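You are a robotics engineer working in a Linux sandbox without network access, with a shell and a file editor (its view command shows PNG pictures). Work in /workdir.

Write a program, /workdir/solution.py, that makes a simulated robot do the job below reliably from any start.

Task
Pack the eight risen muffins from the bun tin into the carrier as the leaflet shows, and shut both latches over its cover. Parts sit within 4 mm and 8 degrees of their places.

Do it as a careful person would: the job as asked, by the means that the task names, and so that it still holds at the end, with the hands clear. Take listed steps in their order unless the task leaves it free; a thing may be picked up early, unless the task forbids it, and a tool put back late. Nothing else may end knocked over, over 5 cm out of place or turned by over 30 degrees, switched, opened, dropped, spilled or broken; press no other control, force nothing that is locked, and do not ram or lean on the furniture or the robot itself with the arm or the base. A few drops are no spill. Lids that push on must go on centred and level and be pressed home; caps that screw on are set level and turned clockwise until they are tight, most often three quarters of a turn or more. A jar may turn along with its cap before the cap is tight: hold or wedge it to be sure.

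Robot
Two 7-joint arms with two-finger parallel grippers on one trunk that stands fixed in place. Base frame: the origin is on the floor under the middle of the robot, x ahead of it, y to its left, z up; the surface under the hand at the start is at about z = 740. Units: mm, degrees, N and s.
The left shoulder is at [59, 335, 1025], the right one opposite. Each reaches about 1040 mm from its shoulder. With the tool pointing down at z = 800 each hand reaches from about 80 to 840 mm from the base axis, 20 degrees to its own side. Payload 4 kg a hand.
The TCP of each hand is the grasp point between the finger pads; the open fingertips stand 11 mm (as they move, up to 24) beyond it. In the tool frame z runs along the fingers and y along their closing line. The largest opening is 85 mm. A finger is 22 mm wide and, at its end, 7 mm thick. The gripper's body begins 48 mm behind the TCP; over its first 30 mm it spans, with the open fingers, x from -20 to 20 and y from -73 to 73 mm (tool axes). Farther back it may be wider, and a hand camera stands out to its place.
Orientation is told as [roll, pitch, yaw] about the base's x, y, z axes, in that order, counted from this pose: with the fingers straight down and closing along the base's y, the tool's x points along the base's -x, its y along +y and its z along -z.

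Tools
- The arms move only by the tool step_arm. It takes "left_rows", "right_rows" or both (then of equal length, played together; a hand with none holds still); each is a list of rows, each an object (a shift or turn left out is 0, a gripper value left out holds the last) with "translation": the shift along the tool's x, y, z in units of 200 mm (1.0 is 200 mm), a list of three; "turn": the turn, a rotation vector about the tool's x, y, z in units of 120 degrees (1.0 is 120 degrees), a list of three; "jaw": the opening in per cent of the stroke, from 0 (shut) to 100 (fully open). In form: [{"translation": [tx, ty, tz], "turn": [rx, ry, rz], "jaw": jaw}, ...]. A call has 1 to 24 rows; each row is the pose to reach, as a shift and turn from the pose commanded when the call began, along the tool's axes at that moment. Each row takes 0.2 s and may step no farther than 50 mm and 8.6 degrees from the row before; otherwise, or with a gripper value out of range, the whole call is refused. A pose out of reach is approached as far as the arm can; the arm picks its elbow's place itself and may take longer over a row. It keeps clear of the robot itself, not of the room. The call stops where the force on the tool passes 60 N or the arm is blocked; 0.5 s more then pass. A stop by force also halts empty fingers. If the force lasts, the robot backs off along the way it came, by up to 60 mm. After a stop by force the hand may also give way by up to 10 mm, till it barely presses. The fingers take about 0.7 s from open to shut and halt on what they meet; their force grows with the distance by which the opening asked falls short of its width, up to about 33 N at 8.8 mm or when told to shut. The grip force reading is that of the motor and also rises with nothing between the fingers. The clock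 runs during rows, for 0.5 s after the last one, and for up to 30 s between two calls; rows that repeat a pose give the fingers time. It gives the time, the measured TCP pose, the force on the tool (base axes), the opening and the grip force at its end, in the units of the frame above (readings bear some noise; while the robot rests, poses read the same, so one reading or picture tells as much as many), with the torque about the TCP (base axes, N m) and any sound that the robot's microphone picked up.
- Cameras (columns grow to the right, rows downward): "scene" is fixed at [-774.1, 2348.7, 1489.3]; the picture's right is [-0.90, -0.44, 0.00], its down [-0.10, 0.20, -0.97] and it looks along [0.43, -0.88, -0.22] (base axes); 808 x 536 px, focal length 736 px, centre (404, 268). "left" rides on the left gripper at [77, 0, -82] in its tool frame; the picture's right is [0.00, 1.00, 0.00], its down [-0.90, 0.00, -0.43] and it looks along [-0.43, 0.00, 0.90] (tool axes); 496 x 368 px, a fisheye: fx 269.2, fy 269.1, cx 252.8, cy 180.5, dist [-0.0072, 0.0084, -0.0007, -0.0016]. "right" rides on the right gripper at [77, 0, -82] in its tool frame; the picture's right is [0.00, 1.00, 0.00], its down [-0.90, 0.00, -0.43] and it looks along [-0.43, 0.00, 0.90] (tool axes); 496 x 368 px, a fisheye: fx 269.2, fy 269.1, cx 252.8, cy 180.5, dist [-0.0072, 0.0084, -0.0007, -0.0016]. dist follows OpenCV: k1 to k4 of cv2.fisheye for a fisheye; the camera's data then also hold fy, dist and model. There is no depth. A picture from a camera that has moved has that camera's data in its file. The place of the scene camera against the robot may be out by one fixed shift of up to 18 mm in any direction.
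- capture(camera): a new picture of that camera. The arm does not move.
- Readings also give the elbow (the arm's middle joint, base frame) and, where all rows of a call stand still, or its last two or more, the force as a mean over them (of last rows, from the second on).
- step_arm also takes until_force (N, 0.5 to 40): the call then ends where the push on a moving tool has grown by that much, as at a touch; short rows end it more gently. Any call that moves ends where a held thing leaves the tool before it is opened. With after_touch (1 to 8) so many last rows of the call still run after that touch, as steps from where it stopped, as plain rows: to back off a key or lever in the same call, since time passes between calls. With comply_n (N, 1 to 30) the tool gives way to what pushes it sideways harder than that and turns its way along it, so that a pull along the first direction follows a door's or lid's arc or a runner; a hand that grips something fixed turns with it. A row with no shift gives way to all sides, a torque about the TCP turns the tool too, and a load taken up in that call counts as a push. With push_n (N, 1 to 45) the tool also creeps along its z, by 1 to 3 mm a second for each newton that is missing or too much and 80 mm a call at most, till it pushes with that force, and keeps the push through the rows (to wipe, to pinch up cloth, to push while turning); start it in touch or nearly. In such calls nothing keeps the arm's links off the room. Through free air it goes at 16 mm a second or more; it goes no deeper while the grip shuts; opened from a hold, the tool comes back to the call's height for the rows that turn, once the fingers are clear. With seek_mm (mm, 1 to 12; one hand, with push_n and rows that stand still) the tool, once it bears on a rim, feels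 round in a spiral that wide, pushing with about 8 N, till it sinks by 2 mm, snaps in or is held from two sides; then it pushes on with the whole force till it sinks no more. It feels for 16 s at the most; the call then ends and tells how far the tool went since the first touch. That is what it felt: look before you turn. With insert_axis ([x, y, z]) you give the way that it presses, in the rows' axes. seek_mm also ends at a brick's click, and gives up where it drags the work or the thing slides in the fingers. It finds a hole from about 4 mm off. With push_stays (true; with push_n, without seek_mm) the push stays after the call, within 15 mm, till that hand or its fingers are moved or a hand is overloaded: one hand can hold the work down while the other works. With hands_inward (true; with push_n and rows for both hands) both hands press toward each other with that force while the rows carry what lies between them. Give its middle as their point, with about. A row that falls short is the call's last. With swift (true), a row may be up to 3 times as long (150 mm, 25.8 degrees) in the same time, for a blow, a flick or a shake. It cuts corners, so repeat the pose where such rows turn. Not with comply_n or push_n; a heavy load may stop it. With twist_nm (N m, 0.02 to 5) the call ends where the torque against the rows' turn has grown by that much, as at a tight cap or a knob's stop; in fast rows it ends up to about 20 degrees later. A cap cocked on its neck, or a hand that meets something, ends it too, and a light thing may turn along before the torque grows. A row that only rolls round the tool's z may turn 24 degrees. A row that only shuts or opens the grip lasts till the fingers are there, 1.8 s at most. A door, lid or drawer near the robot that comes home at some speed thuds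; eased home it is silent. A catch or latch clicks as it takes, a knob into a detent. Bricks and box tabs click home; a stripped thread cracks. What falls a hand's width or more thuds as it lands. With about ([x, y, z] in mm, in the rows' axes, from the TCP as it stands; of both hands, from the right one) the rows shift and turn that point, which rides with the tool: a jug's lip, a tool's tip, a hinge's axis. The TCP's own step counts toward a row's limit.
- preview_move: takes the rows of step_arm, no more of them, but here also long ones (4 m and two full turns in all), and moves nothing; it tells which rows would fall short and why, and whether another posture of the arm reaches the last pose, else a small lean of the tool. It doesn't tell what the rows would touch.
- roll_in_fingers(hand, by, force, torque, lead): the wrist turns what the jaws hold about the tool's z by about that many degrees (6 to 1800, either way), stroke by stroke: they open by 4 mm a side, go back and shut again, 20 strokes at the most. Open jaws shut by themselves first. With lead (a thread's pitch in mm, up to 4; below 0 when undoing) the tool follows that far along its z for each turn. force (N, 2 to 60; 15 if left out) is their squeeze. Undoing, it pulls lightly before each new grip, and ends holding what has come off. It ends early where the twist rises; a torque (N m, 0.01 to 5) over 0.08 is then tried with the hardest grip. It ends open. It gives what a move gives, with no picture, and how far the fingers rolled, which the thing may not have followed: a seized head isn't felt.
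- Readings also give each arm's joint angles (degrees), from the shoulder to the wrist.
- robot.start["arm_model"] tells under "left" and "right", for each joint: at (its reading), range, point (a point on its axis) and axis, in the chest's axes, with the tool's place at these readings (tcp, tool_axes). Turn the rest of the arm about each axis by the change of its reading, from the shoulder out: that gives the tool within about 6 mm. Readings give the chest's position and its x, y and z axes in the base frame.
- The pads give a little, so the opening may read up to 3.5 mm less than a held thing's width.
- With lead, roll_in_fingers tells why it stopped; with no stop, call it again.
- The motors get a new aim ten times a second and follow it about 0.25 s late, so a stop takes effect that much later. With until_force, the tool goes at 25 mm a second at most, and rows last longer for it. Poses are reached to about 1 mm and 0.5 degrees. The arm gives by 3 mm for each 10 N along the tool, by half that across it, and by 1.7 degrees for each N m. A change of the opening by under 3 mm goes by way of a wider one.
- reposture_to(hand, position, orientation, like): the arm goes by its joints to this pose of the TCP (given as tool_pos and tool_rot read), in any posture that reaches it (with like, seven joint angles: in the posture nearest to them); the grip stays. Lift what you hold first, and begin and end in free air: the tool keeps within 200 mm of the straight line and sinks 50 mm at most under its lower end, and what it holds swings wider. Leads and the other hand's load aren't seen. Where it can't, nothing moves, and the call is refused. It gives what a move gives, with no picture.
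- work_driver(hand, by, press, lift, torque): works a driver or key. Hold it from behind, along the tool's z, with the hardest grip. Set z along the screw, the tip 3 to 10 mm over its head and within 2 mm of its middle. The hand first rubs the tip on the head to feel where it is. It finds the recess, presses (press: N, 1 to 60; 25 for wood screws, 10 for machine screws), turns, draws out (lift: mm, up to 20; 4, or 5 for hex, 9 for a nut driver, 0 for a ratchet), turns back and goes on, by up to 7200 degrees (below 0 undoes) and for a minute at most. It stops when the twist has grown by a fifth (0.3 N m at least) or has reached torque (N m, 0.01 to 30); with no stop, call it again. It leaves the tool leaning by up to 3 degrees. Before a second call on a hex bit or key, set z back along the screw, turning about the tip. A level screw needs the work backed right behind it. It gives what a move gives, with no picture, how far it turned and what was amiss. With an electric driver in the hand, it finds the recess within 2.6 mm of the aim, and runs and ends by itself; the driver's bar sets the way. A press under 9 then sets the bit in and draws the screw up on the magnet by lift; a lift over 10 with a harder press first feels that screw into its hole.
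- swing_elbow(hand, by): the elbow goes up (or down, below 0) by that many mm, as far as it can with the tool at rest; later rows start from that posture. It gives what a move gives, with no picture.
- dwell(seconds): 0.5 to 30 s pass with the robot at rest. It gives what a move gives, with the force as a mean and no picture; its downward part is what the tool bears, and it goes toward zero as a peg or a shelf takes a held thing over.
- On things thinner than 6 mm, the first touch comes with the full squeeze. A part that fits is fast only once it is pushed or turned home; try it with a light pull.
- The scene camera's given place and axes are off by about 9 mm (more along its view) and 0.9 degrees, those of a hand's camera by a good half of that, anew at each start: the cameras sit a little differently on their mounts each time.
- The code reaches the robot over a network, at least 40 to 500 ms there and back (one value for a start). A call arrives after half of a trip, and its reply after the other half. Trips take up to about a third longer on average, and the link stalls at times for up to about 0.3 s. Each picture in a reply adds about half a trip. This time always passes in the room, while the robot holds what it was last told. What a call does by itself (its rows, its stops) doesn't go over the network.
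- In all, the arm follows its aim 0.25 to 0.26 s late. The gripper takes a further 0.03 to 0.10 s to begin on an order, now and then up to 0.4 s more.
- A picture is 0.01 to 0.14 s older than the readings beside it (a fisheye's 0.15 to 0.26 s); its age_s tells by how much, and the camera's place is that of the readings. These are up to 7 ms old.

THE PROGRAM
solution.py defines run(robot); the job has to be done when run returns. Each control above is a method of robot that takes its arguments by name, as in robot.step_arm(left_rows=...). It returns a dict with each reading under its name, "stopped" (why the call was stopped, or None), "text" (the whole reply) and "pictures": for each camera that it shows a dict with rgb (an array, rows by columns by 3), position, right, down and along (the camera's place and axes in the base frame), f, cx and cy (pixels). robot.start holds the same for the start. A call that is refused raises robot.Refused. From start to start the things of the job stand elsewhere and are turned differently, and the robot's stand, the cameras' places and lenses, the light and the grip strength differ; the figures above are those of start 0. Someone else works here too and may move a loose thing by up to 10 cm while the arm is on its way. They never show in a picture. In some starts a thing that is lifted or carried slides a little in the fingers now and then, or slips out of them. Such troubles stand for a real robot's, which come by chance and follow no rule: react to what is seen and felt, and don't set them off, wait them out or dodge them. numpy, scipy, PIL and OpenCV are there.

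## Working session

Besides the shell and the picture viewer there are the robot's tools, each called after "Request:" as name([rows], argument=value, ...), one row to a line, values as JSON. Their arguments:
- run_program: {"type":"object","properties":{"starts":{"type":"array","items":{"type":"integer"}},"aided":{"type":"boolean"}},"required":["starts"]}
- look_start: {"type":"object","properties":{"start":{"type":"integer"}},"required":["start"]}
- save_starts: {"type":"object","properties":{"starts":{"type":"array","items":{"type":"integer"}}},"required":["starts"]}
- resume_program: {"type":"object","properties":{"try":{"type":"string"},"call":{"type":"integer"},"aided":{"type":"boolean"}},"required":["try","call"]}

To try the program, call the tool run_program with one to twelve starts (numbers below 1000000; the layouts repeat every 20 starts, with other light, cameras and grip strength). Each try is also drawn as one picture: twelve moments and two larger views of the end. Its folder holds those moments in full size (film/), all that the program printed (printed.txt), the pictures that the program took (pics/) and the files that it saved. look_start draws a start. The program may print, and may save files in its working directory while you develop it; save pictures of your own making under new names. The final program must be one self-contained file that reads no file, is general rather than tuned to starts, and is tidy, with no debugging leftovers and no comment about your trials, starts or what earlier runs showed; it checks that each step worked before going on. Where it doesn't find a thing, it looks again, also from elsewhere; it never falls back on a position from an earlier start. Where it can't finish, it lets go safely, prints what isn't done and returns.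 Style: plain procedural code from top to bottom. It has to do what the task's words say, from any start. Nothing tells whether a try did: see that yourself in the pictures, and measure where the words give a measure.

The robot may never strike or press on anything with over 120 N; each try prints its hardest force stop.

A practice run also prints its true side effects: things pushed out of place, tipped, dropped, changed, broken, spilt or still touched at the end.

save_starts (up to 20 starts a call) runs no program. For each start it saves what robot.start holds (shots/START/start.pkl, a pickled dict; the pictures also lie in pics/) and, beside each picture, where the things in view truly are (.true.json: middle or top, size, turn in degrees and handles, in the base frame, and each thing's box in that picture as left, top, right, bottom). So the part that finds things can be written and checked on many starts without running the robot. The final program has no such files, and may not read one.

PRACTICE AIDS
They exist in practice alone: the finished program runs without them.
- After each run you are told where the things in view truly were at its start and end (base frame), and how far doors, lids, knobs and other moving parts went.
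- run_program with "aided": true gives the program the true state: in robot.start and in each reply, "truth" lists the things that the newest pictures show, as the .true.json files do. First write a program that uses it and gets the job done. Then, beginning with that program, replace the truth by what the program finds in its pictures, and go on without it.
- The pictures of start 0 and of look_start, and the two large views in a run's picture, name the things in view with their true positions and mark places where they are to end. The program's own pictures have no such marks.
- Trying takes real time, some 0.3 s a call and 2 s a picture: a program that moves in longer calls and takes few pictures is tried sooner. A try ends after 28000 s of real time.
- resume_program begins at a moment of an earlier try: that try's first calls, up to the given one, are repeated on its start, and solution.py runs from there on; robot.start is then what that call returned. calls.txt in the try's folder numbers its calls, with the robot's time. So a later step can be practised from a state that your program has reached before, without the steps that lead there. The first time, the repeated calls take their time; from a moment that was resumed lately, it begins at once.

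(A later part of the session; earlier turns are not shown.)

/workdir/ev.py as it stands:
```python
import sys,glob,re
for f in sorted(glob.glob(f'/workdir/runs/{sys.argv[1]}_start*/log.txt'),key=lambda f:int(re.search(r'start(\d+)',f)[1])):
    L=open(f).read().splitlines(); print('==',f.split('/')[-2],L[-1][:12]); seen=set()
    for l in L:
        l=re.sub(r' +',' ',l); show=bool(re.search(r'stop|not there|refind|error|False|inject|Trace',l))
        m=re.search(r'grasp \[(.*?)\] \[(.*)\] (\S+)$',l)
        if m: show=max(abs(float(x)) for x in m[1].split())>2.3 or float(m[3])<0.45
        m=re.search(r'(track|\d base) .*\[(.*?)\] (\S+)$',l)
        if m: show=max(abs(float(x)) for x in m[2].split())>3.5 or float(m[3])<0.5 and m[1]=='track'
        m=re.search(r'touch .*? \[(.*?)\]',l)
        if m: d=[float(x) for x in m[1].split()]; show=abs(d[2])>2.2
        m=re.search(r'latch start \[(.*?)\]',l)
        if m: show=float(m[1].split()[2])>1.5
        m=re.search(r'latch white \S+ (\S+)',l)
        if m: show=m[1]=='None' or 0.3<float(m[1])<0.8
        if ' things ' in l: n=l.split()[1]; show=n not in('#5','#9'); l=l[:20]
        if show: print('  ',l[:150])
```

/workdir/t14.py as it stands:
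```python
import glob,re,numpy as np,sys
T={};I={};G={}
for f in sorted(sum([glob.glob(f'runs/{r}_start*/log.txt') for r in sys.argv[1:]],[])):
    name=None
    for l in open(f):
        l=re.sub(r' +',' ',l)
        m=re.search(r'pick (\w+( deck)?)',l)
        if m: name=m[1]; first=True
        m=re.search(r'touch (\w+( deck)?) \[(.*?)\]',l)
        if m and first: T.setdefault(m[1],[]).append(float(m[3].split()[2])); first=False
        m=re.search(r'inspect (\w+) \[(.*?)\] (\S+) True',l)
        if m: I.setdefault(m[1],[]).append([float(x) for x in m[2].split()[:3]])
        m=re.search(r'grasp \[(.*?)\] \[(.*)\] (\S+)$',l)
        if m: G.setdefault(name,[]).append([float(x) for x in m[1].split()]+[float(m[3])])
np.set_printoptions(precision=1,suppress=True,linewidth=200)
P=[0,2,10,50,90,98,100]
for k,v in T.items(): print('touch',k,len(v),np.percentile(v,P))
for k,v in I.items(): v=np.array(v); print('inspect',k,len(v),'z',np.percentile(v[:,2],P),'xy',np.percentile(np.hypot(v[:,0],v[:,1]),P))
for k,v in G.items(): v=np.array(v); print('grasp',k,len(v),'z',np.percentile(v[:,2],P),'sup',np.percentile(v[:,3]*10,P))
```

Request:
run_program(starts=[113,108,141,142,144,146,147,150,154,157,159,163], aided=true)

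```text
start 113: the program ran to its end; ended at 540 s after 304 calls; force stops 0; side effects: none; picture: runs/024_start113/film.png
truly, at the start (base frame, mm): carrier base middle [443.0, -123.0, 751.0], turned -103.0 degrees; flat deck middle [300.0, -363.0, 756.0], turned -89.0 degrees; legged deck middle [505.0, -403.0, 779.0], turned -10.0 degrees; small red muffin middle [297.0, 165.0, 759.0], turned -35.0 degrees; small yellow muffin middle [278.0, 20.0, 756.0], turned -89.0 degrees; small red muffin middle [577.0, 202.0, 756.0], turned 4.0 degrees; small yellow muffin middle [530.0, 58.0, 756.0], turned -55.0 degrees; small green muffin middle [352.0, 336.0, 756.0], turned 178.0 degrees; small pink muffin middle [271.0, -57.0, 756.0], turned 172.0 degrees; small green muffin middle [370.0, 92.0, 759.0], turned 125.0 degrees; small pink muffin middle [529.0, 325.0, 756.0], turned -152.0 degrees; carrier cover middle [375.0, -637.0, 801.0], turned -108.0 degrees; carrier leaflet middle [713.0, -194.0, 873.0], turned -89.0 degrees; carrier right latch middle [418.0, -234.0, 755.0], turned to 65.0 degrees (shut 0.0, open 65.0); carrier left latch middle [469.0, -11.0, 755.0], turned to 65.0 degrees (shut 0.0, open 65.0); sunken muffin middle [370.0, 165.0, 755.0], turned 12.0 degrees
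truly, at the end (base frame, mm): carrier base middle [444.0, -120.0, 751.0], turned -103.0 degrees; flat deck middle [443.0, -119.0, 760.0], turned -13.0 degrees; legged deck middle [443.0, -119.0, 786.0], turned 77.0 degrees; small red muffin middle [413.0, -71.0, 763.0], turned -63.0 degrees; small yellow muffin middle [490.0, -88.0, 763.0], turned -133.0 degrees; small red muffin middle [472.0, -167.0, 763.0], turned -24.0 degrees; small yellow muffin middle [396.0, -148.0, 763.0], turned -52.0 degrees; small green muffin middle [474.0, -166.0, 812.0], turned 135.0 degrees; small pink muffin middle [396.0, -149.0, 812.0], turned 143.0 degrees; small green muffin middle [413.0, -71.0, 812.0], turned 97.0 degrees; small pink muffin middle [490.0, -88.0, 812.0], turned 179.0 degrees; carrier cover middle [443.0, -121.0, 817.0], turned -103.0 degrees; carrier right latch middle [421.0, -217.0, 763.0], turned to 0.1 degrees (shut 0.0, open 65.0); carrier left latch middle [466.0, -23.0, 763.0], turned to 0.0 degrees (shut 0.0, open 65.0); carrier leaflet middle [713.0, -194.0, 873.0], turned -89.0 degrees; folded blue t-shirt middle [542.0, 571.0, 771.0], turned -89.0 degrees
truly, parts that move: carrier right latch turns from 0 (shut) to 65 (open) degrees: 65 at the start, 0.1 to 65 on the way, 0.1 at the end; carrier left latch turns from 0 (shut) to 65 (open) degrees: 65 at the start, 0 to 65 on the way, 0 at the end
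Done: the muffins are packed and both latches are shut.

start 108: the program ran to its end; ended at 559 s after 334 calls; force stops 0; side effects: none; picture: runs/024_start108/film.png
truly, at the start (base frame, mm): carrier base middle [490.0, -117.0, 751.0], turned -96.0 degrees; flat deck middle [353.0, -359.0, 756.0], turned -9.0 degrees; legged deck middle [560.0, -353.0, 779.0], turned -102.0 degrees; small red muffin middle [347.0, 165.0, 759.0], turned -35.0 degrees; small yellow muffin middle [549.0, 329.0, 756.0], turned -145.0 degrees; small red muffin middle [316.0, -23.0, 756.0], turned -173.0 degrees; small yellow muffin middle [493.0, 165.0, 759.0], turned 106.0 degrees; small green muffin middle [347.0, 238.0, 759.0], turned -7.0 degrees; small pink muffin middle [327.0, 346.0, 756.0], turned 22.0 degrees; small green muffin middle [420.0, 92.0, 759.0], turned 125.0 degrees; small pink muffin middle [674.0, 183.0, 756.0], turned 159.0 degrees; carrier cover middle [503.0, -636.0, 801.0], turned -165.0 degrees; carrier right latch middle [479.0, -231.0, 755.0], turned to 65.0 degrees (shut 0.0, open 65.0); sunken muffin middle [420.0, 165.0, 755.0], turned 12.0 degrees; bun tin middle [420.0, 165.0, 748.0], turned -90.0 degrees; folded blue t-shirt middle [592.0, 571.0, 771.0], turned -89.0 degrees
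truly, at the end (base frame, mm): carrier base middle [490.0, -116.0, 751.0], turned -95.0 degrees; flat deck middle [491.0, -117.0, 760.0], turned -6.0 degrees; legged deck middle [491.0, -117.0, 786.0], turned -96.0 degrees; small red muffin middle [526.0, -161.0, 763.0], turned -40.0 degrees; small yellow muffin middle [534.0, -82.0, 763.0], turned -150.0 degrees; small red muffin middle [455.0, -73.0, 763.0], turned 165.0 degrees; small yellow muffin middle [447.0, -151.0, 763.0], turned 100.0 degrees; small green muffin middle [527.0, -160.0, 812.0], turned -58.0 degrees; small pink muffin middle [535.0, -81.0, 812.0], turned -14.0 degrees; small green muffin middle [456.0, -73.0, 812.0], turned 104.0 degrees; small pink muffin middle [448.0, -153.0, 812.0], turned -177.0 degrees; carrier cover middle [490.0, -117.0, 817.0], turned -95.0 degrees; carrier right latch middle [481.0, -215.0, 763.0], turned to 0.1 degrees (shut 0.0, open 65.0); carrier left latch middle [500.0, -17.0, 763.0], turned to 0.0 degrees (shut 0.0, open 65.0); carrier leaflet middle [765.0, -108.0, 873.0], turned -90.0 degrees; folded blue t-shirt middle [592.0, 571.0, 771.0], turned -89.0 degrees
truly, parts that move: carrier right latch turns from 0 (shut) to 65 (open) degrees: 65 at the start, 0.1 to 65 on the way, 0.1 at the end; carrier left latch turns from 0 (shut) to 65 (open) degrees: 65 at the start, 0 to 65 on the way, 0 at the end
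Done: the muffins are packed and both latches are shut.

start 141: the program ran to its end; ended at 613 s after 307 calls; force stops 0; side effects: none; picture: runs/024_start141/film.png
truly, at the start (base frame, mm): carrier base middle [496.0, -193.0, 751.0], turned -174.0 degrees; flat deck middle [344.0, -443.0, 756.0], turned -89.0 degrees; legged deck middle [559.0, -439.0, 779.0], turned -84.0 degrees; small red muffin middle [317.0, -235.0, 756.0], turned -114.0 degrees; small yellow muffin middle [420.0, 138.0, 759.0], turned 40.0 degrees; small red muffin middle [493.0, -8.0, 759.0], turned 31.0 degrees; small yellow muffin middle [328.0, 254.0, 756.0], turned 82.0 degrees; small green muffin middle [347.0, 138.0, 759.0], turned -7.0 degrees; small pink muffin middle [444.0, 236.0, 756.0], turned -89.0 degrees; small green muffin middle [420.0, -8.0, 759.0], turned 125.0 degrees; small pink muffin middle [570.0, 131.0, 756.0], turned -109.0 degrees; carrier cover middle [415.0, -723.0, 801.0], turned 15.0 degrees; sunken muffin middle [420.0, 65.0, 755.0], turned 12.0 degrees; bun tin middle [420.0, 65.0, 748.0], turned -90.0 degrees; carrier right latch middle [382.0, -205.0, 755.0], turned to 65.0 degrees (shut 0.0, open 65.0); carrier left latch middle [610.0, -181.0, 755.0], turned to 65.0 degrees (shut 0.0, open 65.0)
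truly, at the end (base frame, mm): carrier base middle [497.0, -193.0, 751.0], turned -174.0 degrees; flat deck middle [497.0, -194.0, 760.0], turned -84.0 degrees; legged deck middle [497.0, -193.0, 786.0], turned -84.0 degrees; small red muffin middle [532.0, -151.0, 763.0], turned -108.0 degrees; small yellow muffin middle [453.0, -159.0, 763.0], turned 45.0 degrees; small red muffin middle [461.0, -238.0, 763.0], turned 37.0 degrees; small yellow muffin middle [540.0, -230.0, 763.0], turned 27.0 degrees; small green muffin middle [462.0, -237.0, 812.0], turned -46.0 degrees; small pink muffin middle [541.0, -230.0, 812.0], turned -128.0 degrees; small green muffin middle [533.0, -149.0, 812.0], turned 101.0 degrees; small pink muffin middle [453.0, -158.0, 812.0], turned -73.0 degrees; carrier cover middle [497.0, -193.0, 817.0], turned 6.0 degrees; carrier right latch middle [398.0, -204.0, 763.0], turned to 0.1 degrees (shut 0.0, open 65.0); carrier left latch middle [596.0, -183.0, 763.0], turned to 0.0 degrees (shut 0.0, open 65.0); carrier leaflet middle [741.0, -99.0, 873.0], turned -89.0 degrees; sunken muffin middle [420.0, 65.0, 755.0], turned 12.0 degrees
truly, parts that move: carrier right latch turns from 0 (shut) to 65 (open) degrees: 65 at the start, 0.1 to 65 on the way, 0.1 at the end; carrier left latch turns from 0 (shut) to 65 (open) degrees: 65 at the start, 0 to 65 on the way, 0 at the end
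Done: the muffins are packed and both latches are shut.

start 142: the program ran to its end; ended at 531 s after 301 calls; force stops 0; side effects: none; picture: runs/024_start142/film.png
truly, at the start (base frame, mm): carrier base middle [468.0, -202.0, 751.0], turned -110.0 degrees; flat deck middle [335.0, -457.0, 756.0], turned -93.0 degrees; legged deck middle [525.0, -433.0, 779.0], turned -91.0 degrees; small red muffin middle [347.0, 65.0, 759.0], turned -35.0 degrees; small yellow muffin middle [590.0, 17.0, 756.0], turned -66.0 degrees; small red muffin middle [562.0, 100.0, 756.0], turned -176.0 degrees; small yellow muffin middle [633.0, 213.0, 756.0], turned 50.0 degrees; small green muffin middle [347.0, 138.0, 759.0], turned -7.0 degrees; small pink muffin middle [347.0, -8.0, 759.0], turned 78.0 degrees; small green muffin middle [420.0, -8.0, 759.0], turned 125.0 degrees; small pink muffin middle [445.0, 247.0, 756.0], turned 117.0 degrees; carrier cover middle [433.0, -679.0, 801.0], turned -1.0 degrees; carrier leaflet middle [752.0, -203.0, 873.0], turned -93.0 degrees; carrier right latch middle [429.0, -310.0, 755.0], turned to 65.0 degrees (shut 0.0, open 65.0); carrier left latch middle [508.0, -94.0, 755.0], turned to 65.0 degrees (shut 0.0, open 65.0); sunken muffin middle [420.0, 65.0, 755.0], turned 12.0 degrees
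truly, at the end (base frame, mm): carrier base middle [469.0, -201.0, 751.0], turned -110.0 degrees; flat deck middle [469.0, -201.0, 760.0], turned -20.0 degrees; legged deck middle [469.0, -201.0, 786.0], turned -21.0 degrees; small red muffin middle [445.0, -151.0, 763.0], turned -55.0 degrees; small yellow muffin middle [418.0, -225.0, 763.0], turned -86.0 degrees; small red muffin middle [492.0, -253.0, 763.0], turned -151.0 degrees; small yellow muffin middle [520.0, -178.0, 763.0], turned 14.0 degrees; small green muffin middle [493.0, -253.0, 812.0], turned -56.0 degrees; small pink muffin middle [418.0, -224.0, 812.0], turned 58.0 degrees; small green muffin middle [446.0, -149.0, 812.0], turned 104.0 degrees; small pink muffin middle [520.0, -177.0, 812.0], turned 82.0 degrees; carrier cover middle [469.0, -202.0, 817.0], turned 70.0 degrees; carrier right latch middle [435.0, -294.0, 763.0], turned to 0.1 degrees (shut 0.0, open 65.0); carrier left latch middle [503.0, -107.0, 763.0], turned to 0.0 degrees (shut 0.0, open 65.0); carrier leaflet middle [752.0, -203.0, 873.0], turned -93.0 degrees; sunken muffin middle [420.0, 65.0, 755.0], turned 12.0 degrees
truly, parts that move: carrier right latch turns from 0 (shut) to 65 (open) degrees: 65 at the start, 0.1 to 65 on the way, 0.1 at the end; carrier left latch turns from 0 (shut) to 65 (open) degrees: 65 at the start, 0 to 65 on the way, 0 at the end
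Done: the muffins are packed and both latches are shut.

start 144: the program ran to its end; ended at 553 s after 339 calls; force stops 0; side effects: none; picture: runs/024_start144/film.png
truly, at the start (base frame, mm): carrier base middle [440.0, -133.0, 751.0], turned -97.0 degrees; flat deck middle [294.0, -423.0, 756.0], turned -82.0 degrees; legged deck middle [484.0, -374.0, 779.0], turned -86.0 degrees; small red muffin middle [297.0, 115.0, 759.0], turned -35.0 degrees; small yellow muffin middle [370.0, 188.0, 759.0], turned 40.0 degrees; small red muffin middle [527.0, 31.0, 756.0], turned 107.0 degrees; small yellow muffin middle [443.0, 115.0, 759.0], turned 106.0 degrees; small green muffin middle [387.0, 311.0, 756.0], turned 136.0 degrees; small pink muffin middle [276.0, 257.0, 756.0], turned -136.0 degrees; small green muffin middle [276.0, -240.0, 756.0], turned -166.0 degrees; small pink muffin middle [497.0, 251.0, 757.0], turned -133.0 degrees; carrier cover middle [354.0, -647.0, 801.0], turned 19.0 degrees; sunken muffin middle [370.0, 115.0, 755.0], turned 12.0 degrees; bun tin middle [370.0, 115.0, 748.0], turned -90.0 degrees; carrier right latch middle [426.0, -247.0, 755.0], turned to 65.0 degrees (shut 0.0, open 65.0); carrier left latch middle [454.0, -20.0, 755.0], turned to 65.0 degrees (shut 0.0, open 65.0)
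truly, at the end (base frame, mm): carrier base middle [440.0, -132.0, 751.0], turned -97.0 degrees; flat deck middle [440.0, -133.0, 760.0], turned -7.0 degrees; legged deck middle [440.0, -133.0, 786.0], turned -7.0 degrees; small red muffin middle [474.0, -177.0, 763.0], turned -41.0 degrees; small yellow muffin middle [485.0, -99.0, 763.0], turned 4.0 degrees; small red muffin middle [405.0, -88.0, 763.0], turned 116.0 degrees; small yellow muffin middle [395.0, -167.0, 763.0], turned 98.0 degrees; small green muffin middle [474.0, -178.0, 812.0], turned 98.0 degrees; small pink muffin middle [485.0, -98.0, 812.0], turned 164.0 degrees; small green muffin middle [406.0, -88.0, 812.0], turned -157.0 degrees; small pink muffin middle [395.0, -166.0, 812.0], turned -154.0 degrees; carrier cover middle [440.0, -133.0, 817.0], turned 83.0 degrees; carrier right latch middle [427.0, -231.0, 763.0], turned to 0.1 degrees (shut 0.0, open 65.0); carrier left latch middle [452.0, -34.0, 763.0], turned to 0.0 degrees (shut 0.0, open 65.0); carrier leaflet middle [706.0, -164.0, 873.0], turned -88.0 degrees; folded blue t-shirt middle [542.0, 521.0, 771.0], turned -89.0 degrees
truly, parts that move: carrier right latch turns from 0 (shut) to 65 (open) degrees: 65 at the start, 0.1 to 65 on the way, 0.1 at the end; carrier left latch turns from 0 (shut) to 65 (open) degrees: 65 at the start, 0 to 65 on the way, 0 at the end
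Done: the muffins are packed and both latches are shut.

start 146: the program ran to its end; ended at 565 s after 336 calls; force stops 0; side effects: none; picture: runs/024_start146/film.png
truly, at the start (base frame, mm): carrier base middle [451.0, -197.0, 751.0], turned -2.0 degrees; flat deck middle [289.0, -470.0, 756.0], turned -101.0 degrees; legged deck middle [491.0, -443.0, 779.0], turned -90.0 degrees; small red muffin middle [539.0, 105.0, 756.0], turned 141.0 degrees; small yellow muffin middle [542.0, 9.0, 756.0], turned 159.0 degrees; small red muffin middle [443.0, -8.0, 759.0], turned 31.0 degrees; small yellow muffin middle [443.0, 65.0, 759.0], turned 106.0 degrees; small green muffin middle [358.0, 230.0, 756.0], turned -81.0 degrees; small pink muffin middle [297.0, -8.0, 759.0], turned 78.0 degrees; small green muffin middle [370.0, -8.0, 759.0], turned 125.0 degrees; small pink muffin middle [264.0, -98.0, 756.0], turned -127.0 degrees; carrier cover middle [365.0, -704.0, 801.0], turned -112.0 degrees; carrier right latch middle [566.0, -201.0, 755.0], turned to 65.0 degrees (shut 0.0, open 65.0); carrier leaflet middle [705.0, -153.0, 873.0], turned -91.0 degrees; sunken muffin middle [370.0, 65.0, 755.0], turned 12.0 degrees; carrier left latch middle [337.0, -193.0, 755.0], turned to 65.0 degrees (shut 0.0, open 65.0)
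truly, at the end (base frame, mm): carrier base middle [452.0, -198.0, 751.0], turned -2.0 degrees; flat deck middle [452.0, -198.0, 760.0], turned -92.0 degrees; legged deck middle [452.0, -197.0, 786.0], turned -92.0 degrees; small red muffin middle [411.0, -235.0, 763.0], turned 109.0 degrees; small yellow muffin middle [414.0, -158.0, 763.0], turned 142.0 degrees; small red muffin middle [493.0, -159.0, 763.0], turned 29.0 degrees; small yellow muffin middle [490.0, -239.0, 763.0], turned 103.0 degrees; small green muffin middle [411.0, -236.0, 812.0], turned -127.0 degrees; small pink muffin middle [490.0, -239.0, 812.0], turned 60.0 degrees; small green muffin middle [493.0, -160.0, 812.0], turned 97.0 degrees; small pink muffin middle [414.0, -156.0, 812.0], turned -146.0 degrees; carrier cover middle [451.0, -198.0, 817.0], turned -2.0 degrees; carrier left latch middle [352.0, -194.0, 763.0], turned to 0.1 degrees (shut 0.0, open 65.0); carrier right latch middle [551.0, -202.0, 763.0], turned to 0.0 degrees (shut 0.0, open 65.0); carrier leaflet middle [705.0, -153.0, 873.0], turned -91.0 degrees; sunken muffin middle [370.0, 65.0, 755.0], turned 12.0 degrees
truly, parts that move: carrier right latch turns from 0 (shut) to 65 (open) degrees: 65 at the start, 0 to 65 on the way, 0 at the end; carrier left latch turns from 0 (shut) to 65 (open) degrees: 65 at the start, 0.1 to 65 on the way, 0.1 at the end
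Done: the muffins are packed and both latches are shut.

start 147: the program ran to its end; ended at 504 s after 300 calls; force stops 0; side effects: none; picture: runs/024_start147/film.png
truly, at the start (base frame, mm): carrier base middle [349.0, -271.0, 751.0], turned 18.0 degrees; flat deck middle [311.0, -511.0, 756.0], turned -92.0 degrees; legged deck middle [488.0, -504.0, 779.0], turned -93.0 degrees; small red muffin middle [483.0, 184.0, 756.0], turned -83.0 degrees; small yellow muffin middle [535.0, -46.0, 756.0], turned 79.0 degrees; small red muffin middle [443.0, -58.0, 759.0], turned 31.0 degrees; small yellow muffin middle [403.0, 208.0, 756.0], turned -176.0 degrees; small green muffin middle [311.0, 167.0, 756.0], turned 60.0 degrees; small pink muffin middle [297.0, -58.0, 759.0], turned 78.0 degrees; small green muffin middle [370.0, -58.0, 759.0], turned 125.0 degrees; small pink muffin middle [638.0, 17.0, 756.0], turned 7.0 degrees; carrier cover middle [417.0, -746.0, 801.0], turned 114.0 degrees; carrier leaflet middle [712.0, -377.0, 873.0], turned -89.0 degrees; carrier right latch middle [458.0, -236.0, 755.0], turned to 65.0 degrees (shut 0.0, open 65.0); sunken muffin middle [370.0, 15.0, 755.0], turned 12.0 degrees; bun tin middle [370.0, 15.0, 748.0], turned -90.0 degrees
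truly, at the end (base frame, mm): carrier base middle [349.0, -273.0, 751.0], turned 18.0 degrees; flat deck middle [350.0, -273.0, 760.0], turned -72.0 degrees; legged deck middle [350.0, -274.0, 786.0], turned -72.0 degrees; small red muffin middle [325.0, -323.0, 763.0], turned -125.0 degrees; small yellow muffin middle [299.0, -248.0, 763.0], turned 96.0 degrees; small red muffin middle [375.0, -223.0, 763.0], turned 49.0 degrees; small yellow muffin middle [399.0, -300.0, 763.0], turned 142.0 degrees; small green muffin middle [325.0, -324.0, 812.0], turned 17.0 degrees; small pink muffin middle [301.0, -250.0, 812.0], turned 95.0 degrees; small green muffin middle [376.0, -225.0, 812.0], turned 98.0 degrees; small pink muffin middle [400.0, -300.0, 812.0], turned -20.0 degrees; carrier cover middle [348.0, -273.0, 817.0], turned -162.0 degrees; carrier left latch middle [254.0, -303.0, 763.0], turned to 0.1 degrees (shut 0.0, open 65.0); carrier right latch middle [443.0, -242.0, 763.0], turned to 0.0 degrees (shut 0.0, open 65.0); folded blue t-shirt middle [542.0, 421.0, 771.0], turned -89.0 degrees
truly, parts that move: carrier right latch turns from 0 (shut) to 65 (open) degrees: 65 at the start, 0 to 65 on the way, 0 at the end; carrier left latch turns from 0 (shut) to 65 (open) degrees: 65 at the start, 0.1 to 65 on the way, 0.1 at the end
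Done: the muffins are packed and both latches are shut.

start 150: the program ran to its end; ended at 631 s after 303 calls; force stops 0; side effects: none; picture: runs/024_start150/film.png
truly, at the start (base frame, mm): carrier base middle [369.0, -121.0, 751.0], turned 93.0 degrees; flat deck middle [345.0, -379.0, 756.0], turned -87.0 degrees; legged deck middle [540.0, -382.0, 779.0], turned 95.0 degrees; small red muffin middle [312.0, 283.0, 756.0], turned 17.0 degrees; small yellow muffin middle [412.0, 283.0, 756.0], turned 122.0 degrees; small red muffin middle [635.0, 66.0, 756.0], turned -27.0 degrees; small yellow muffin middle [593.0, -94.0, 756.0], turned 8.0 degrees; small green muffin middle [587.0, 204.0, 756.0], turned -163.0 degrees; small pink muffin middle [347.0, 42.0, 759.0], turned 78.0 degrees; small green muffin middle [420.0, 42.0, 759.0], turned 125.0 degrees; small pink muffin middle [503.0, 298.0, 756.0], turned -69.0 degrees; carrier cover middle [493.0, -654.0, 801.0], turned 44.0 degrees; sunken muffin middle [420.0, 115.0, 755.0], turned 12.0 degrees; bun tin middle [420.0, 115.0, 748.0], turned -90.0 degrees; carrier left latch middle [374.0, -235.0, 755.0], turned to 65.0 degrees (shut 0.0, open 65.0); carrier right latch middle [364.0, -7.0, 756.0], turned to 59.6 degrees (shut 0.0, open 65.0)
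truly, at the end (base frame, mm): carrier base middle [369.0, -120.0, 751.0], turned 93.0 degrees; flat deck middle [369.0, -119.0, 760.0], turned 2.0 degrees; legged deck middle [370.0, -120.0, 786.0], turned -178.0 degrees; small red muffin middle [410.0, -158.0, 763.0], turned -26.0 degrees; small yellow muffin middle [406.0, -77.0, 763.0], turned 95.0 degrees; small red muffin middle [328.0, -82.0, 763.0], turned -25.0 degrees; small yellow muffin middle [331.0, -160.0, 763.0], turned 11.0 degrees; small green muffin middle [411.0, -159.0, 812.0], turned -176.0 degrees; small pink muffin middle [331.0, -162.0, 812.0], turned 81.0 degrees; small green muffin middle [328.0, -82.0, 812.0], turned 112.0 degrees; small pink muffin middle [408.0, -79.0, 812.0], turned -97.0 degrees; carrier cover middle [369.0, -121.0, 817.0], turned 93.0 degrees; carrier left latch middle [374.0, -220.0, 763.0], turned to 0.1 degrees (shut 0.0, open 65.0); carrier right latch middle [364.0, -21.0, 763.0], turned to 0.0 degrees (shut 0.0, open 65.0); sunken muffin middle [420.0, 115.0, 755.0], turned 12.0 degrees; bun tin middle [420.0, 115.0, 748.0], turned -90.0 degrees
truly, parts that move: carrier left latch turns from 0 (shut) to 65 (open) degrees: 65 at the start, 0.1 to 65 on the way, 0.1 at the end; carrier right latch turns from 0 (shut) to 65 (open) degrees: 59.6 at the start, 0 to 59.8 on the way, 0 at the end
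Done: the muffins are packed and both latches are shut.

start 154: the program ran to its end; ended at 618 s after 302 calls; force stops 0; side effects: none; picture: runs/024_start154/film.png
truly, at the start (base frame, mm): carrier base middle [408.0, -246.0, 751.0], turned -87.0 degrees; flat deck middle [341.0, -489.0, 756.0], turned -91.0 degrees; legged deck middle [533.0, -486.0, 779.0], turned -95.0 degrees; small red muffin middle [412.0, 207.0, 756.0], turned 104.0 degrees; small yellow muffin middle [420.0, 88.0, 759.0], turned 40.0 degrees; small red muffin middle [598.0, 38.0, 756.0], turned -59.0 degrees; small yellow muffin middle [493.0, 15.0, 759.0], turned 106.0 degrees; small green muffin middle [347.0, 88.0, 759.0], turned -7.0 degrees; small pink muffin middle [576.0, -91.0, 756.0], turned -103.0 degrees; small green muffin middle [420.0, -58.0, 759.0], turned 125.0 degrees; small pink muffin middle [582.0, 182.0, 756.0], turned 136.0 degrees; carrier cover middle [458.0, -732.0, 801.0], turned 58.0 degrees; carrier right latch middle [413.0, -361.0, 755.0], turned to 65.0 degrees (shut 0.0, open 65.0); carrier leaflet middle [750.0, -257.0, 873.0], turned -89.0 degrees; sunken muffin middle [420.0, 15.0, 755.0], turned 12.0 degrees; bun tin middle [420.0, 15.0, 748.0], turned -90.0 degrees
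truly, at the end (base frame, mm): carrier base middle [408.0, -246.0, 751.0], turned -87.0 degrees; flat deck middle [408.0, -246.0, 760.0], turned -87.0 degrees; legged deck middle [408.0, -246.0, 786.0], turned -87.0 degrees; small red muffin middle [450.0, -284.0, 763.0], turned 61.0 degrees; small yellow muffin middle [446.0, -204.0, 763.0], turned 43.0 degrees; small red muffin middle [367.0, -208.0, 763.0], turned -72.0 degrees; small yellow muffin middle [370.0, -288.0, 763.0], turned 108.0 degrees; small green muffin middle [450.0, -284.0, 812.0], turned -50.0 degrees; small pink muffin middle [371.0, -287.0, 812.0], turned -85.0 degrees; small green muffin middle [367.0, -207.0, 812.0], turned 112.0 degrees; small pink muffin middle [446.0, -204.0, 812.0], turned 125.0 degrees; carrier cover middle [409.0, -246.0, 817.0], turned 93.0 degrees; carrier right latch middle [413.0, -346.0, 763.0], turned to 0.1 degrees (shut 0.0, open 65.0); carrier left latch middle [403.0, -147.0, 763.0], turned to 0.0 degrees (shut 0.0, open 65.0); carrier leaflet middle [750.0, -257.0, 873.0], turned -89.0 degrees; sunken muffin middle [420.0, 15.0, 755.0], turned 12.0 degrees
truly, parts that move: carrier right latch turns from 0 (shut) to 65 (open) degrees: 65 at the start, 0.1 to 65 on the way, 0.1 at the end; carrier left latch turns from 0 (shut) to 65 (open) degrees: 65 at the start, 0 to 65 on the way, 0 at the end
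Done: the muffins are packed and both latches are shut.

start 157: the program ran to its end; ended at 586 s after 303 calls; force stops 0; side effects: none; picture: runs/024_start157/film.png
truly, at the start (base frame, mm): carrier base middle [520.0, -137.0, 751.0], turned 96.0 degrees; flat deck middle [352.0, -377.0, 756.0], turned -93.0 degrees; legged deck middle [544.0, -354.0, 779.0], turned -85.0 degrees; small red muffin middle [560.0, 47.0, 756.0], turned 65.0 degrees; small yellow muffin middle [420.0, 238.0, 759.0], turned 40.0 degrees; small red muffin middle [324.0, -39.0, 756.0], turned -12.0 degrees; small yellow muffin middle [576.0, 157.0, 756.0], turned 76.0 degrees; small green muffin middle [426.0, 349.0, 756.0], turned 144.0 degrees; small pink muffin middle [360.0, -140.0, 756.0], turned -113.0 degrees; small green muffin middle [420.0, 92.0, 759.0], turned 125.0 degrees; small pink muffin middle [493.0, 238.0, 759.0], turned -54.0 degrees; carrier cover middle [486.0, -598.0, 801.0], turned -177.0 degrees; sunken muffin middle [420.0, 165.0, 755.0], turned 12.0 degrees; bun tin middle [420.0, 165.0, 748.0], turned -90.0 degrees; carrier left latch middle [532.0, -251.0, 755.0], turned to 65.0 degrees (shut 0.0, open 65.0); carrier leaflet middle [750.0, -188.0, 873.0], turned -90.0 degrees
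truly, at the end (base frame, mm): carrier base middle [520.0, -136.0, 751.0], turned 96.0 degrees; flat deck middle [520.0, -137.0, 760.0], turned -84.0 degrees; legged deck middle [520.0, -137.0, 786.0], turned -84.0 degrees; small red muffin middle [477.0, -101.0, 763.0], turned -5.0 degrees; small yellow muffin middle [555.0, -93.0, 763.0], turned 46.0 degrees; small red muffin middle [564.0, -172.0, 763.0], turned -36.0 degrees; small yellow muffin middle [485.0, -181.0, 763.0], turned 105.0 degrees; small green muffin middle [564.0, -173.0, 812.0], turned 105.0 degrees; small pink muffin middle [484.0, -181.0, 812.0], turned -120.0 degrees; small green muffin middle [476.0, -102.0, 812.0], turned 102.0 degrees; small pink muffin middle [555.0, -94.0, 812.0], turned -77.0 degrees; carrier cover middle [520.0, -137.0, 817.0], turned -84.0 degrees; carrier left latch middle [530.0, -235.0, 763.0], turned to 0.1 degrees (shut 0.0, open 65.0); carrier leaflet middle [750.0, -188.0, 873.0], turned -90.0 degrees; carrier right latch middle [509.0, -38.0, 763.0], turned to 0.0 degrees (shut 0.0, open 65.0); folded blue t-shirt middle [592.0, 571.0, 771.0], turned -89.0 degrees
truly, parts that move: carrier left latch turns from 0 (shut) to 65 (open) degrees: 65 at the start, 0.1 to 65 on the way, 0.1 at the end; carrier right latch turns from 0 (shut) to 65 (open) degrees: 65 at the start, 0 to 65 on the way, 0 at the end
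Done: the muffins are packed and both latches are shut.

start 159: the program ran to its end; ended at 597 s after 338 calls; force stops 0; side effects: none; picture: runs/024_start159/film.png
truly, at the start (base frame, mm): carrier base middle [439.0, -279.0, 751.0], turned -10.0 degrees; flat deck middle [307.0, -512.0, 756.0], turned -93.0 degrees; legged deck middle [507.0, -502.0, 779.0], turned -80.0 degrees; small red muffin middle [297.0, 15.0, 759.0], turned -35.0 degrees; small yellow muffin middle [550.0, -71.0, 756.0], turned -68.0 degrees; small red muffin middle [443.0, -58.0, 759.0], turned 31.0 degrees; small yellow muffin middle [443.0, 15.0, 759.0], turned 106.0 degrees; small green muffin middle [376.0, 181.0, 756.0], turned 13.0 degrees; small pink muffin middle [261.0, -167.0, 756.0], turned 103.0 degrees; small green muffin middle [370.0, -58.0, 759.0], turned 125.0 degrees; small pink muffin middle [613.0, 87.0, 756.0], turned -47.0 degrees; carrier cover middle [432.0, -764.0, 801.0], turned 156.0 degrees; sunken muffin middle [370.0, 15.0, 755.0], turned 12.0 degrees; bun tin middle [370.0, 15.0, 748.0], turned -90.0 degrees; carrier right latch middle [551.0, -300.0, 755.0], turned to 65.0 degrees (shut 0.0, open 65.0); carrier leaflet middle [715.0, -273.0, 873.0], turned -90.0 degrees
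truly, at the end (base frame, mm): carrier base middle [440.0, -279.0, 751.0], turned -11.0 degrees; flat deck middle [440.0, -279.0, 760.0], turned -11.0 degrees; legged deck middle [441.0, -279.0, 786.0], turned -11.0 degrees; small red muffin middle [486.0, -249.0, 763.0], turned -45.0 degrees; small yellow muffin middle [471.0, -326.0, 763.0], turned -93.0 degrees; small red muffin middle [393.0, -311.0, 763.0], turned 22.0 degrees; small yellow muffin middle [408.0, -233.0, 763.0], turned 95.0 degrees; small green muffin middle [488.0, -247.0, 812.0], turned -23.0 degrees; small pink muffin middle [472.0, -327.0, 812.0], turned 63.0 degrees; small green muffin middle [395.0, -311.0, 812.0], turned 85.0 degrees; small pink muffin middle [409.0, -233.0, 812.0], turned -68.0 degrees; carrier cover middle [439.0, -279.0, 817.0], turned 169.0 degrees; carrier right latch middle [538.0, -297.0, 763.0], turned to 0.1 degrees (shut 0.0, open 65.0); carrier leaflet middle [715.0, -273.0, 873.0], turned -90.0 degrees; carrier left latch middle [342.0, -261.0, 763.0], turned to 0.0 degrees (shut 0.0, open 65.0); folded blue t-shirt middle [542.0, 421.0, 771.0], turned -89.0 degrees
truly, parts that move: carrier right latch turns from 0 (shut) to 65 (open) degrees: 65 at the start, 0.1 to 65 on the way, 0.1 at the end; carrier left latch turns from 0 (shut) to 65 (open) degrees: 65 at the start, 0 to 65 on the way, 0 at the end
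Done: the muffins are packed and both latches are shut.

start 163: the program ran to its end; ended at 669 s after 339 calls; force stops 0; side effects: none; picture: runs/024_start163/film.png
truly, at the start (base frame, mm): carrier base middle [461.0, -198.0, 751.0], turned -94.0 degrees; flat deck middle [298.0, -408.0, 756.0], turned -89.0 degrees; legged deck middle [488.0, -405.0, 779.0], turned -91.0 degrees; small red muffin middle [281.0, -125.0, 756.0], turned 15.0 degrees; small yellow muffin middle [370.0, 188.0, 759.0], turned 40.0 degrees; small red muffin middle [537.0, -17.0, 756.0], turned -114.0 degrees; small yellow muffin middle [565.0, 201.0, 756.0], turned -86.0 degrees; small green muffin middle [498.0, 293.0, 756.0], turned 155.0 degrees; small pink muffin middle [297.0, 42.0, 759.0], turned 78.0 degrees; small green muffin middle [388.0, -35.0, 756.0], turned -98.0 degrees; small pink muffin middle [325.0, 306.0, 756.0], turned -111.0 degrees; carrier cover middle [447.0, -621.0, 801.0], turned -162.0 degrees; carrier right latch middle [452.0, -312.0, 755.0], turned to 65.0 degrees (shut 0.0, open 65.0); sunken muffin middle [370.0, 115.0, 755.0], turned 12.0 degrees; carrier left latch middle [470.0, -84.0, 755.0], turned to 65.0 degrees (shut 0.0, open 65.0); bun tin middle [370.0, 115.0, 748.0], turned -90.0 degrees
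truly, at the end (base frame, mm): carrier base middle [461.0, -197.0, 751.0], turned -94.0 degrees; flat deck middle [461.0, -197.0, 760.0], turned -94.0 degrees; legged deck middle [461.0, -197.0, 786.0], turned -94.0 degrees; small red muffin middle [425.0, -154.0, 763.0], turned -5.0 degrees; small yellow muffin middle [418.0, -234.0, 763.0], turned -9.0 degrees; small red muffin middle [498.0, -240.0, 763.0], turned -132.0 degrees; small yellow muffin middle [504.0, -160.0, 763.0], turned -106.0 degrees; small green muffin middle [498.0, -240.0, 812.0], turned 137.0 degrees; small pink muffin middle [419.0, -234.0, 812.0], turned 28.0 degrees; small green muffin middle [424.0, -154.0, 812.0], turned -132.0 degrees; small pink muffin middle [504.0, -160.0, 812.0], turned -161.0 degrees; carrier cover middle [460.0, -198.0, 817.0], turned -95.0 degrees; carrier right latch middle [453.0, -296.0, 763.0], turned to 0.1 degrees (shut 0.0, open 65.0); carrier left latch middle [468.0, -98.0, 763.0], turned to 0.0 degrees (shut 0.0, open 65.0); carrier leaflet middle [703.0, -122.0, 873.0], turned -93.0 degrees; folded blue t-shirt middle [542.0, 521.0, 771.0], turned -89.0 degrees
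truly, parts that move: carrier right latch turns from 0 (shut) to 65 (open) degrees: 65 at the start, 0.1 to 65 on the way, 0.1 at the end; carrier left latch turns from 0 (shut) to 65 (open) degrees: 65 at the start, 0 to 65 on the way, 0 at the end
Done: the muffins are packed and both latches are shut.
```

```bash
cd /workdir && python ev.py 024 && python t14.py 024 && python t16.py 024 && python t16.py 018 019 2>&1 | head -5
```

```text
== 024_start108  556.7 #81 l
    138.7 #21 not there any more yellow
    182.2 #29 things ba
== 024_start113  537.6 #71 l
    97.6 #13 grasp [ 0.4 -0.1 -0.1] [0. 0.3 0.1] 0.43
    511.8 #69 latch start [ 0.9 -0.3 1.8 0. 0.2 0.1] [-0.4, 0.2, -1.2]
== 024_start141  610.3 #71 l
== 024_start142  529.1 #71 l
== 024_start144  551.6 #81 l
    232.3 #36 grasp [-0.2 0.3 2.6] [ 4.3 -0.3 -0.1] 0.95
    388.7 #59 stop stopped in row 15 (right hand): the held thing left the tool; the commanded pose is now the measured one [ 391.6 -425.1 979.3 0.4 -0.2
    432.0 #67 things ba
== 024_start146  562.8 #81 l
    263.0 #41 not there any more pink
    302.8 #49 things ba
    455.4 #71 grasp [0.2 0.4 2.9] [0. 0. 0.] 0.78
== 024_start147  502.0 #71 l
== 024_start150  627.6 #71 l
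    617.9 #70 latch white 1 0.351089
== 024_start154  615.0 #71 l
== 024_start157  583.5 #71 l
== 024_start159  595.1 #81 l
    95.8 #12 grasp [-0.3 0.2 2.8] [-8.7 -0.1 -0.2] 0.83
    417.9 #59 stop stopped in row 18 (right hand): the held thing left the tool; the commanded pose is now the measured one [ 438.5 -428. 979.9 -0.1 0.2 
    462.8 #67 things ba
== 024_start163  666.5 #81 l
    98.7 #11 stop stopped in row 10 (right hand): the held thing left the tool; the commanded pose is now the measured one [ 352.1 -337.9 854.4 0. -5. -1
    148.8 #19 things ba
touch flat deck 12 [-0.1 -0.1  0.1  0.5  0.7  0.7  0.7]
touch yellow 24 [-0.3 -0.2  0.   0.3  0.5  2.1  2.1]
touch red 24 [-0.1 -0.   0.1  0.3  0.8  2.   2.1]
touch legged deck 12 [-0.7 -0.7 -0.5 -0.3  0.2  0.2  0.2]
touch pink 24 [-1.  -0.9 -0.6 -0.5 -0.2  0.3  0.7]
touch green 24 [-0.8 -0.8 -0.7 -0.5 -0.3  0.1  0.4]
touch cover 12 [-0.2 -0.2  0.   0.1  0.6  0.8  0.8]
inspect yellow 25 z [-1.4 -1.4 -1.3 -0.8 -0.2 -0.1 -0.1] xy [0.2 0.2 0.3 0.9 1.7 2.3 2.3]
inspect red 24 z [-0.9 -0.7 -0.3  0.2  1.1  1.4  1.4] xy [0.2 0.2 0.2 1.  2.2 2.7 2.8]
inspect pink 24 z [-3.3 -3.2 -3.  -1.6 -0.4  0.2  0.5] xy [0.1 0.2 0.3 0.8 1.5 2.3 2.9]
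inspect green 24 z [-2.  -2.  -1.7 -0.7 -0.   0.7  0.7] xy [0.2 0.3 0.4 0.7 1.3 1.9 2. ]
inspect cover 12 z [-2.2 -2.  -1.5 -1.1 -0.4 -0.4 -0.4] xy [0.7 0.7 0.7 0.9 1.2 1.3 1.3]
grasp flat deck 24 z [-0.2 -0.2 -0.2  0.1  0.4  1.9  2.8] sup [4.3 4.6 5.7 8.5 8.8 9.  9. ]
grasp yellow 48 z [-1.4 -1.3 -0.6  0.   0.8  1.2  1.2] sup [4.9 5.3 6.4 7.8 8.6 9.4 9.6]
grasp red 48 z [-0.9 -0.8 -0.4  0.4  1.2  1.5  1.7] sup [5.5 6.  6.6 7.4 8.3 9.  9.8]
grasp legged deck 24 z [-1.  -0.8 -0.2  0.5  0.9  1.8  2.6] sup [5.2 6.9 8.8 9.3 9.8 9.8 9.8]
grasp pink 48 z [-2.  -1.7 -1.2 -0.3  1.   1.2  1.9] sup [6.1 6.2 6.4 7.3 8.8 8.9 9.6]
grasp green 48 z [-1.9 -1.7 -1.1 -0.2  0.6  0.8  1. ] sup [6.1 6.3 7.1 8.4 8.9 9.4 9.4]
grasp cover 24 z [-1.4 -1.2 -1.  -0.6 -0.1  2.5  2.9] sup [7.8 7.9 8.3 9.1 9.5 9.8 9.8]
0 48 to base [1.13 2.   2.83] to deck [0.85 1.61 1.93] radial -0.4262360437418633 tilt 0.0
1 48 to base [1.11 2.08 3.6 ] to deck [0.73 1.42 2.19] radial -0.2229403959159324 tilt 0.0
9.0 12 [1.   1.37 1.41] 1.0
11.0 12 [1.   1.41 1.41] 1.0
13.0 12 [1.   1.37 1.41] 1.0
{'name': 'carrier base', 'centre': [461.0, -197.0, 751.0], 'size': [208.0, 190.0, 23.0], 'yaw': -94.0, 'tilt': 0, 'foot_top_z': [740.0, 763.0]}
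0 48 to base [1.47 2.25 2.85] to deck [0.87 1.64 2.85] radial -0.456450147714725 tilt 0.0
1 48 to base [1.21 2.55 3.28] to deck [0.74 1.59 1.97] radial -0.3347114635069072 tilt 0.0
9.0 12 [1.   1.37 1.41] 1.0
11.0 12 [1.   1.41 2.24] 1.0
13.0 12 [1.   1.41 1.41] 1.0
```

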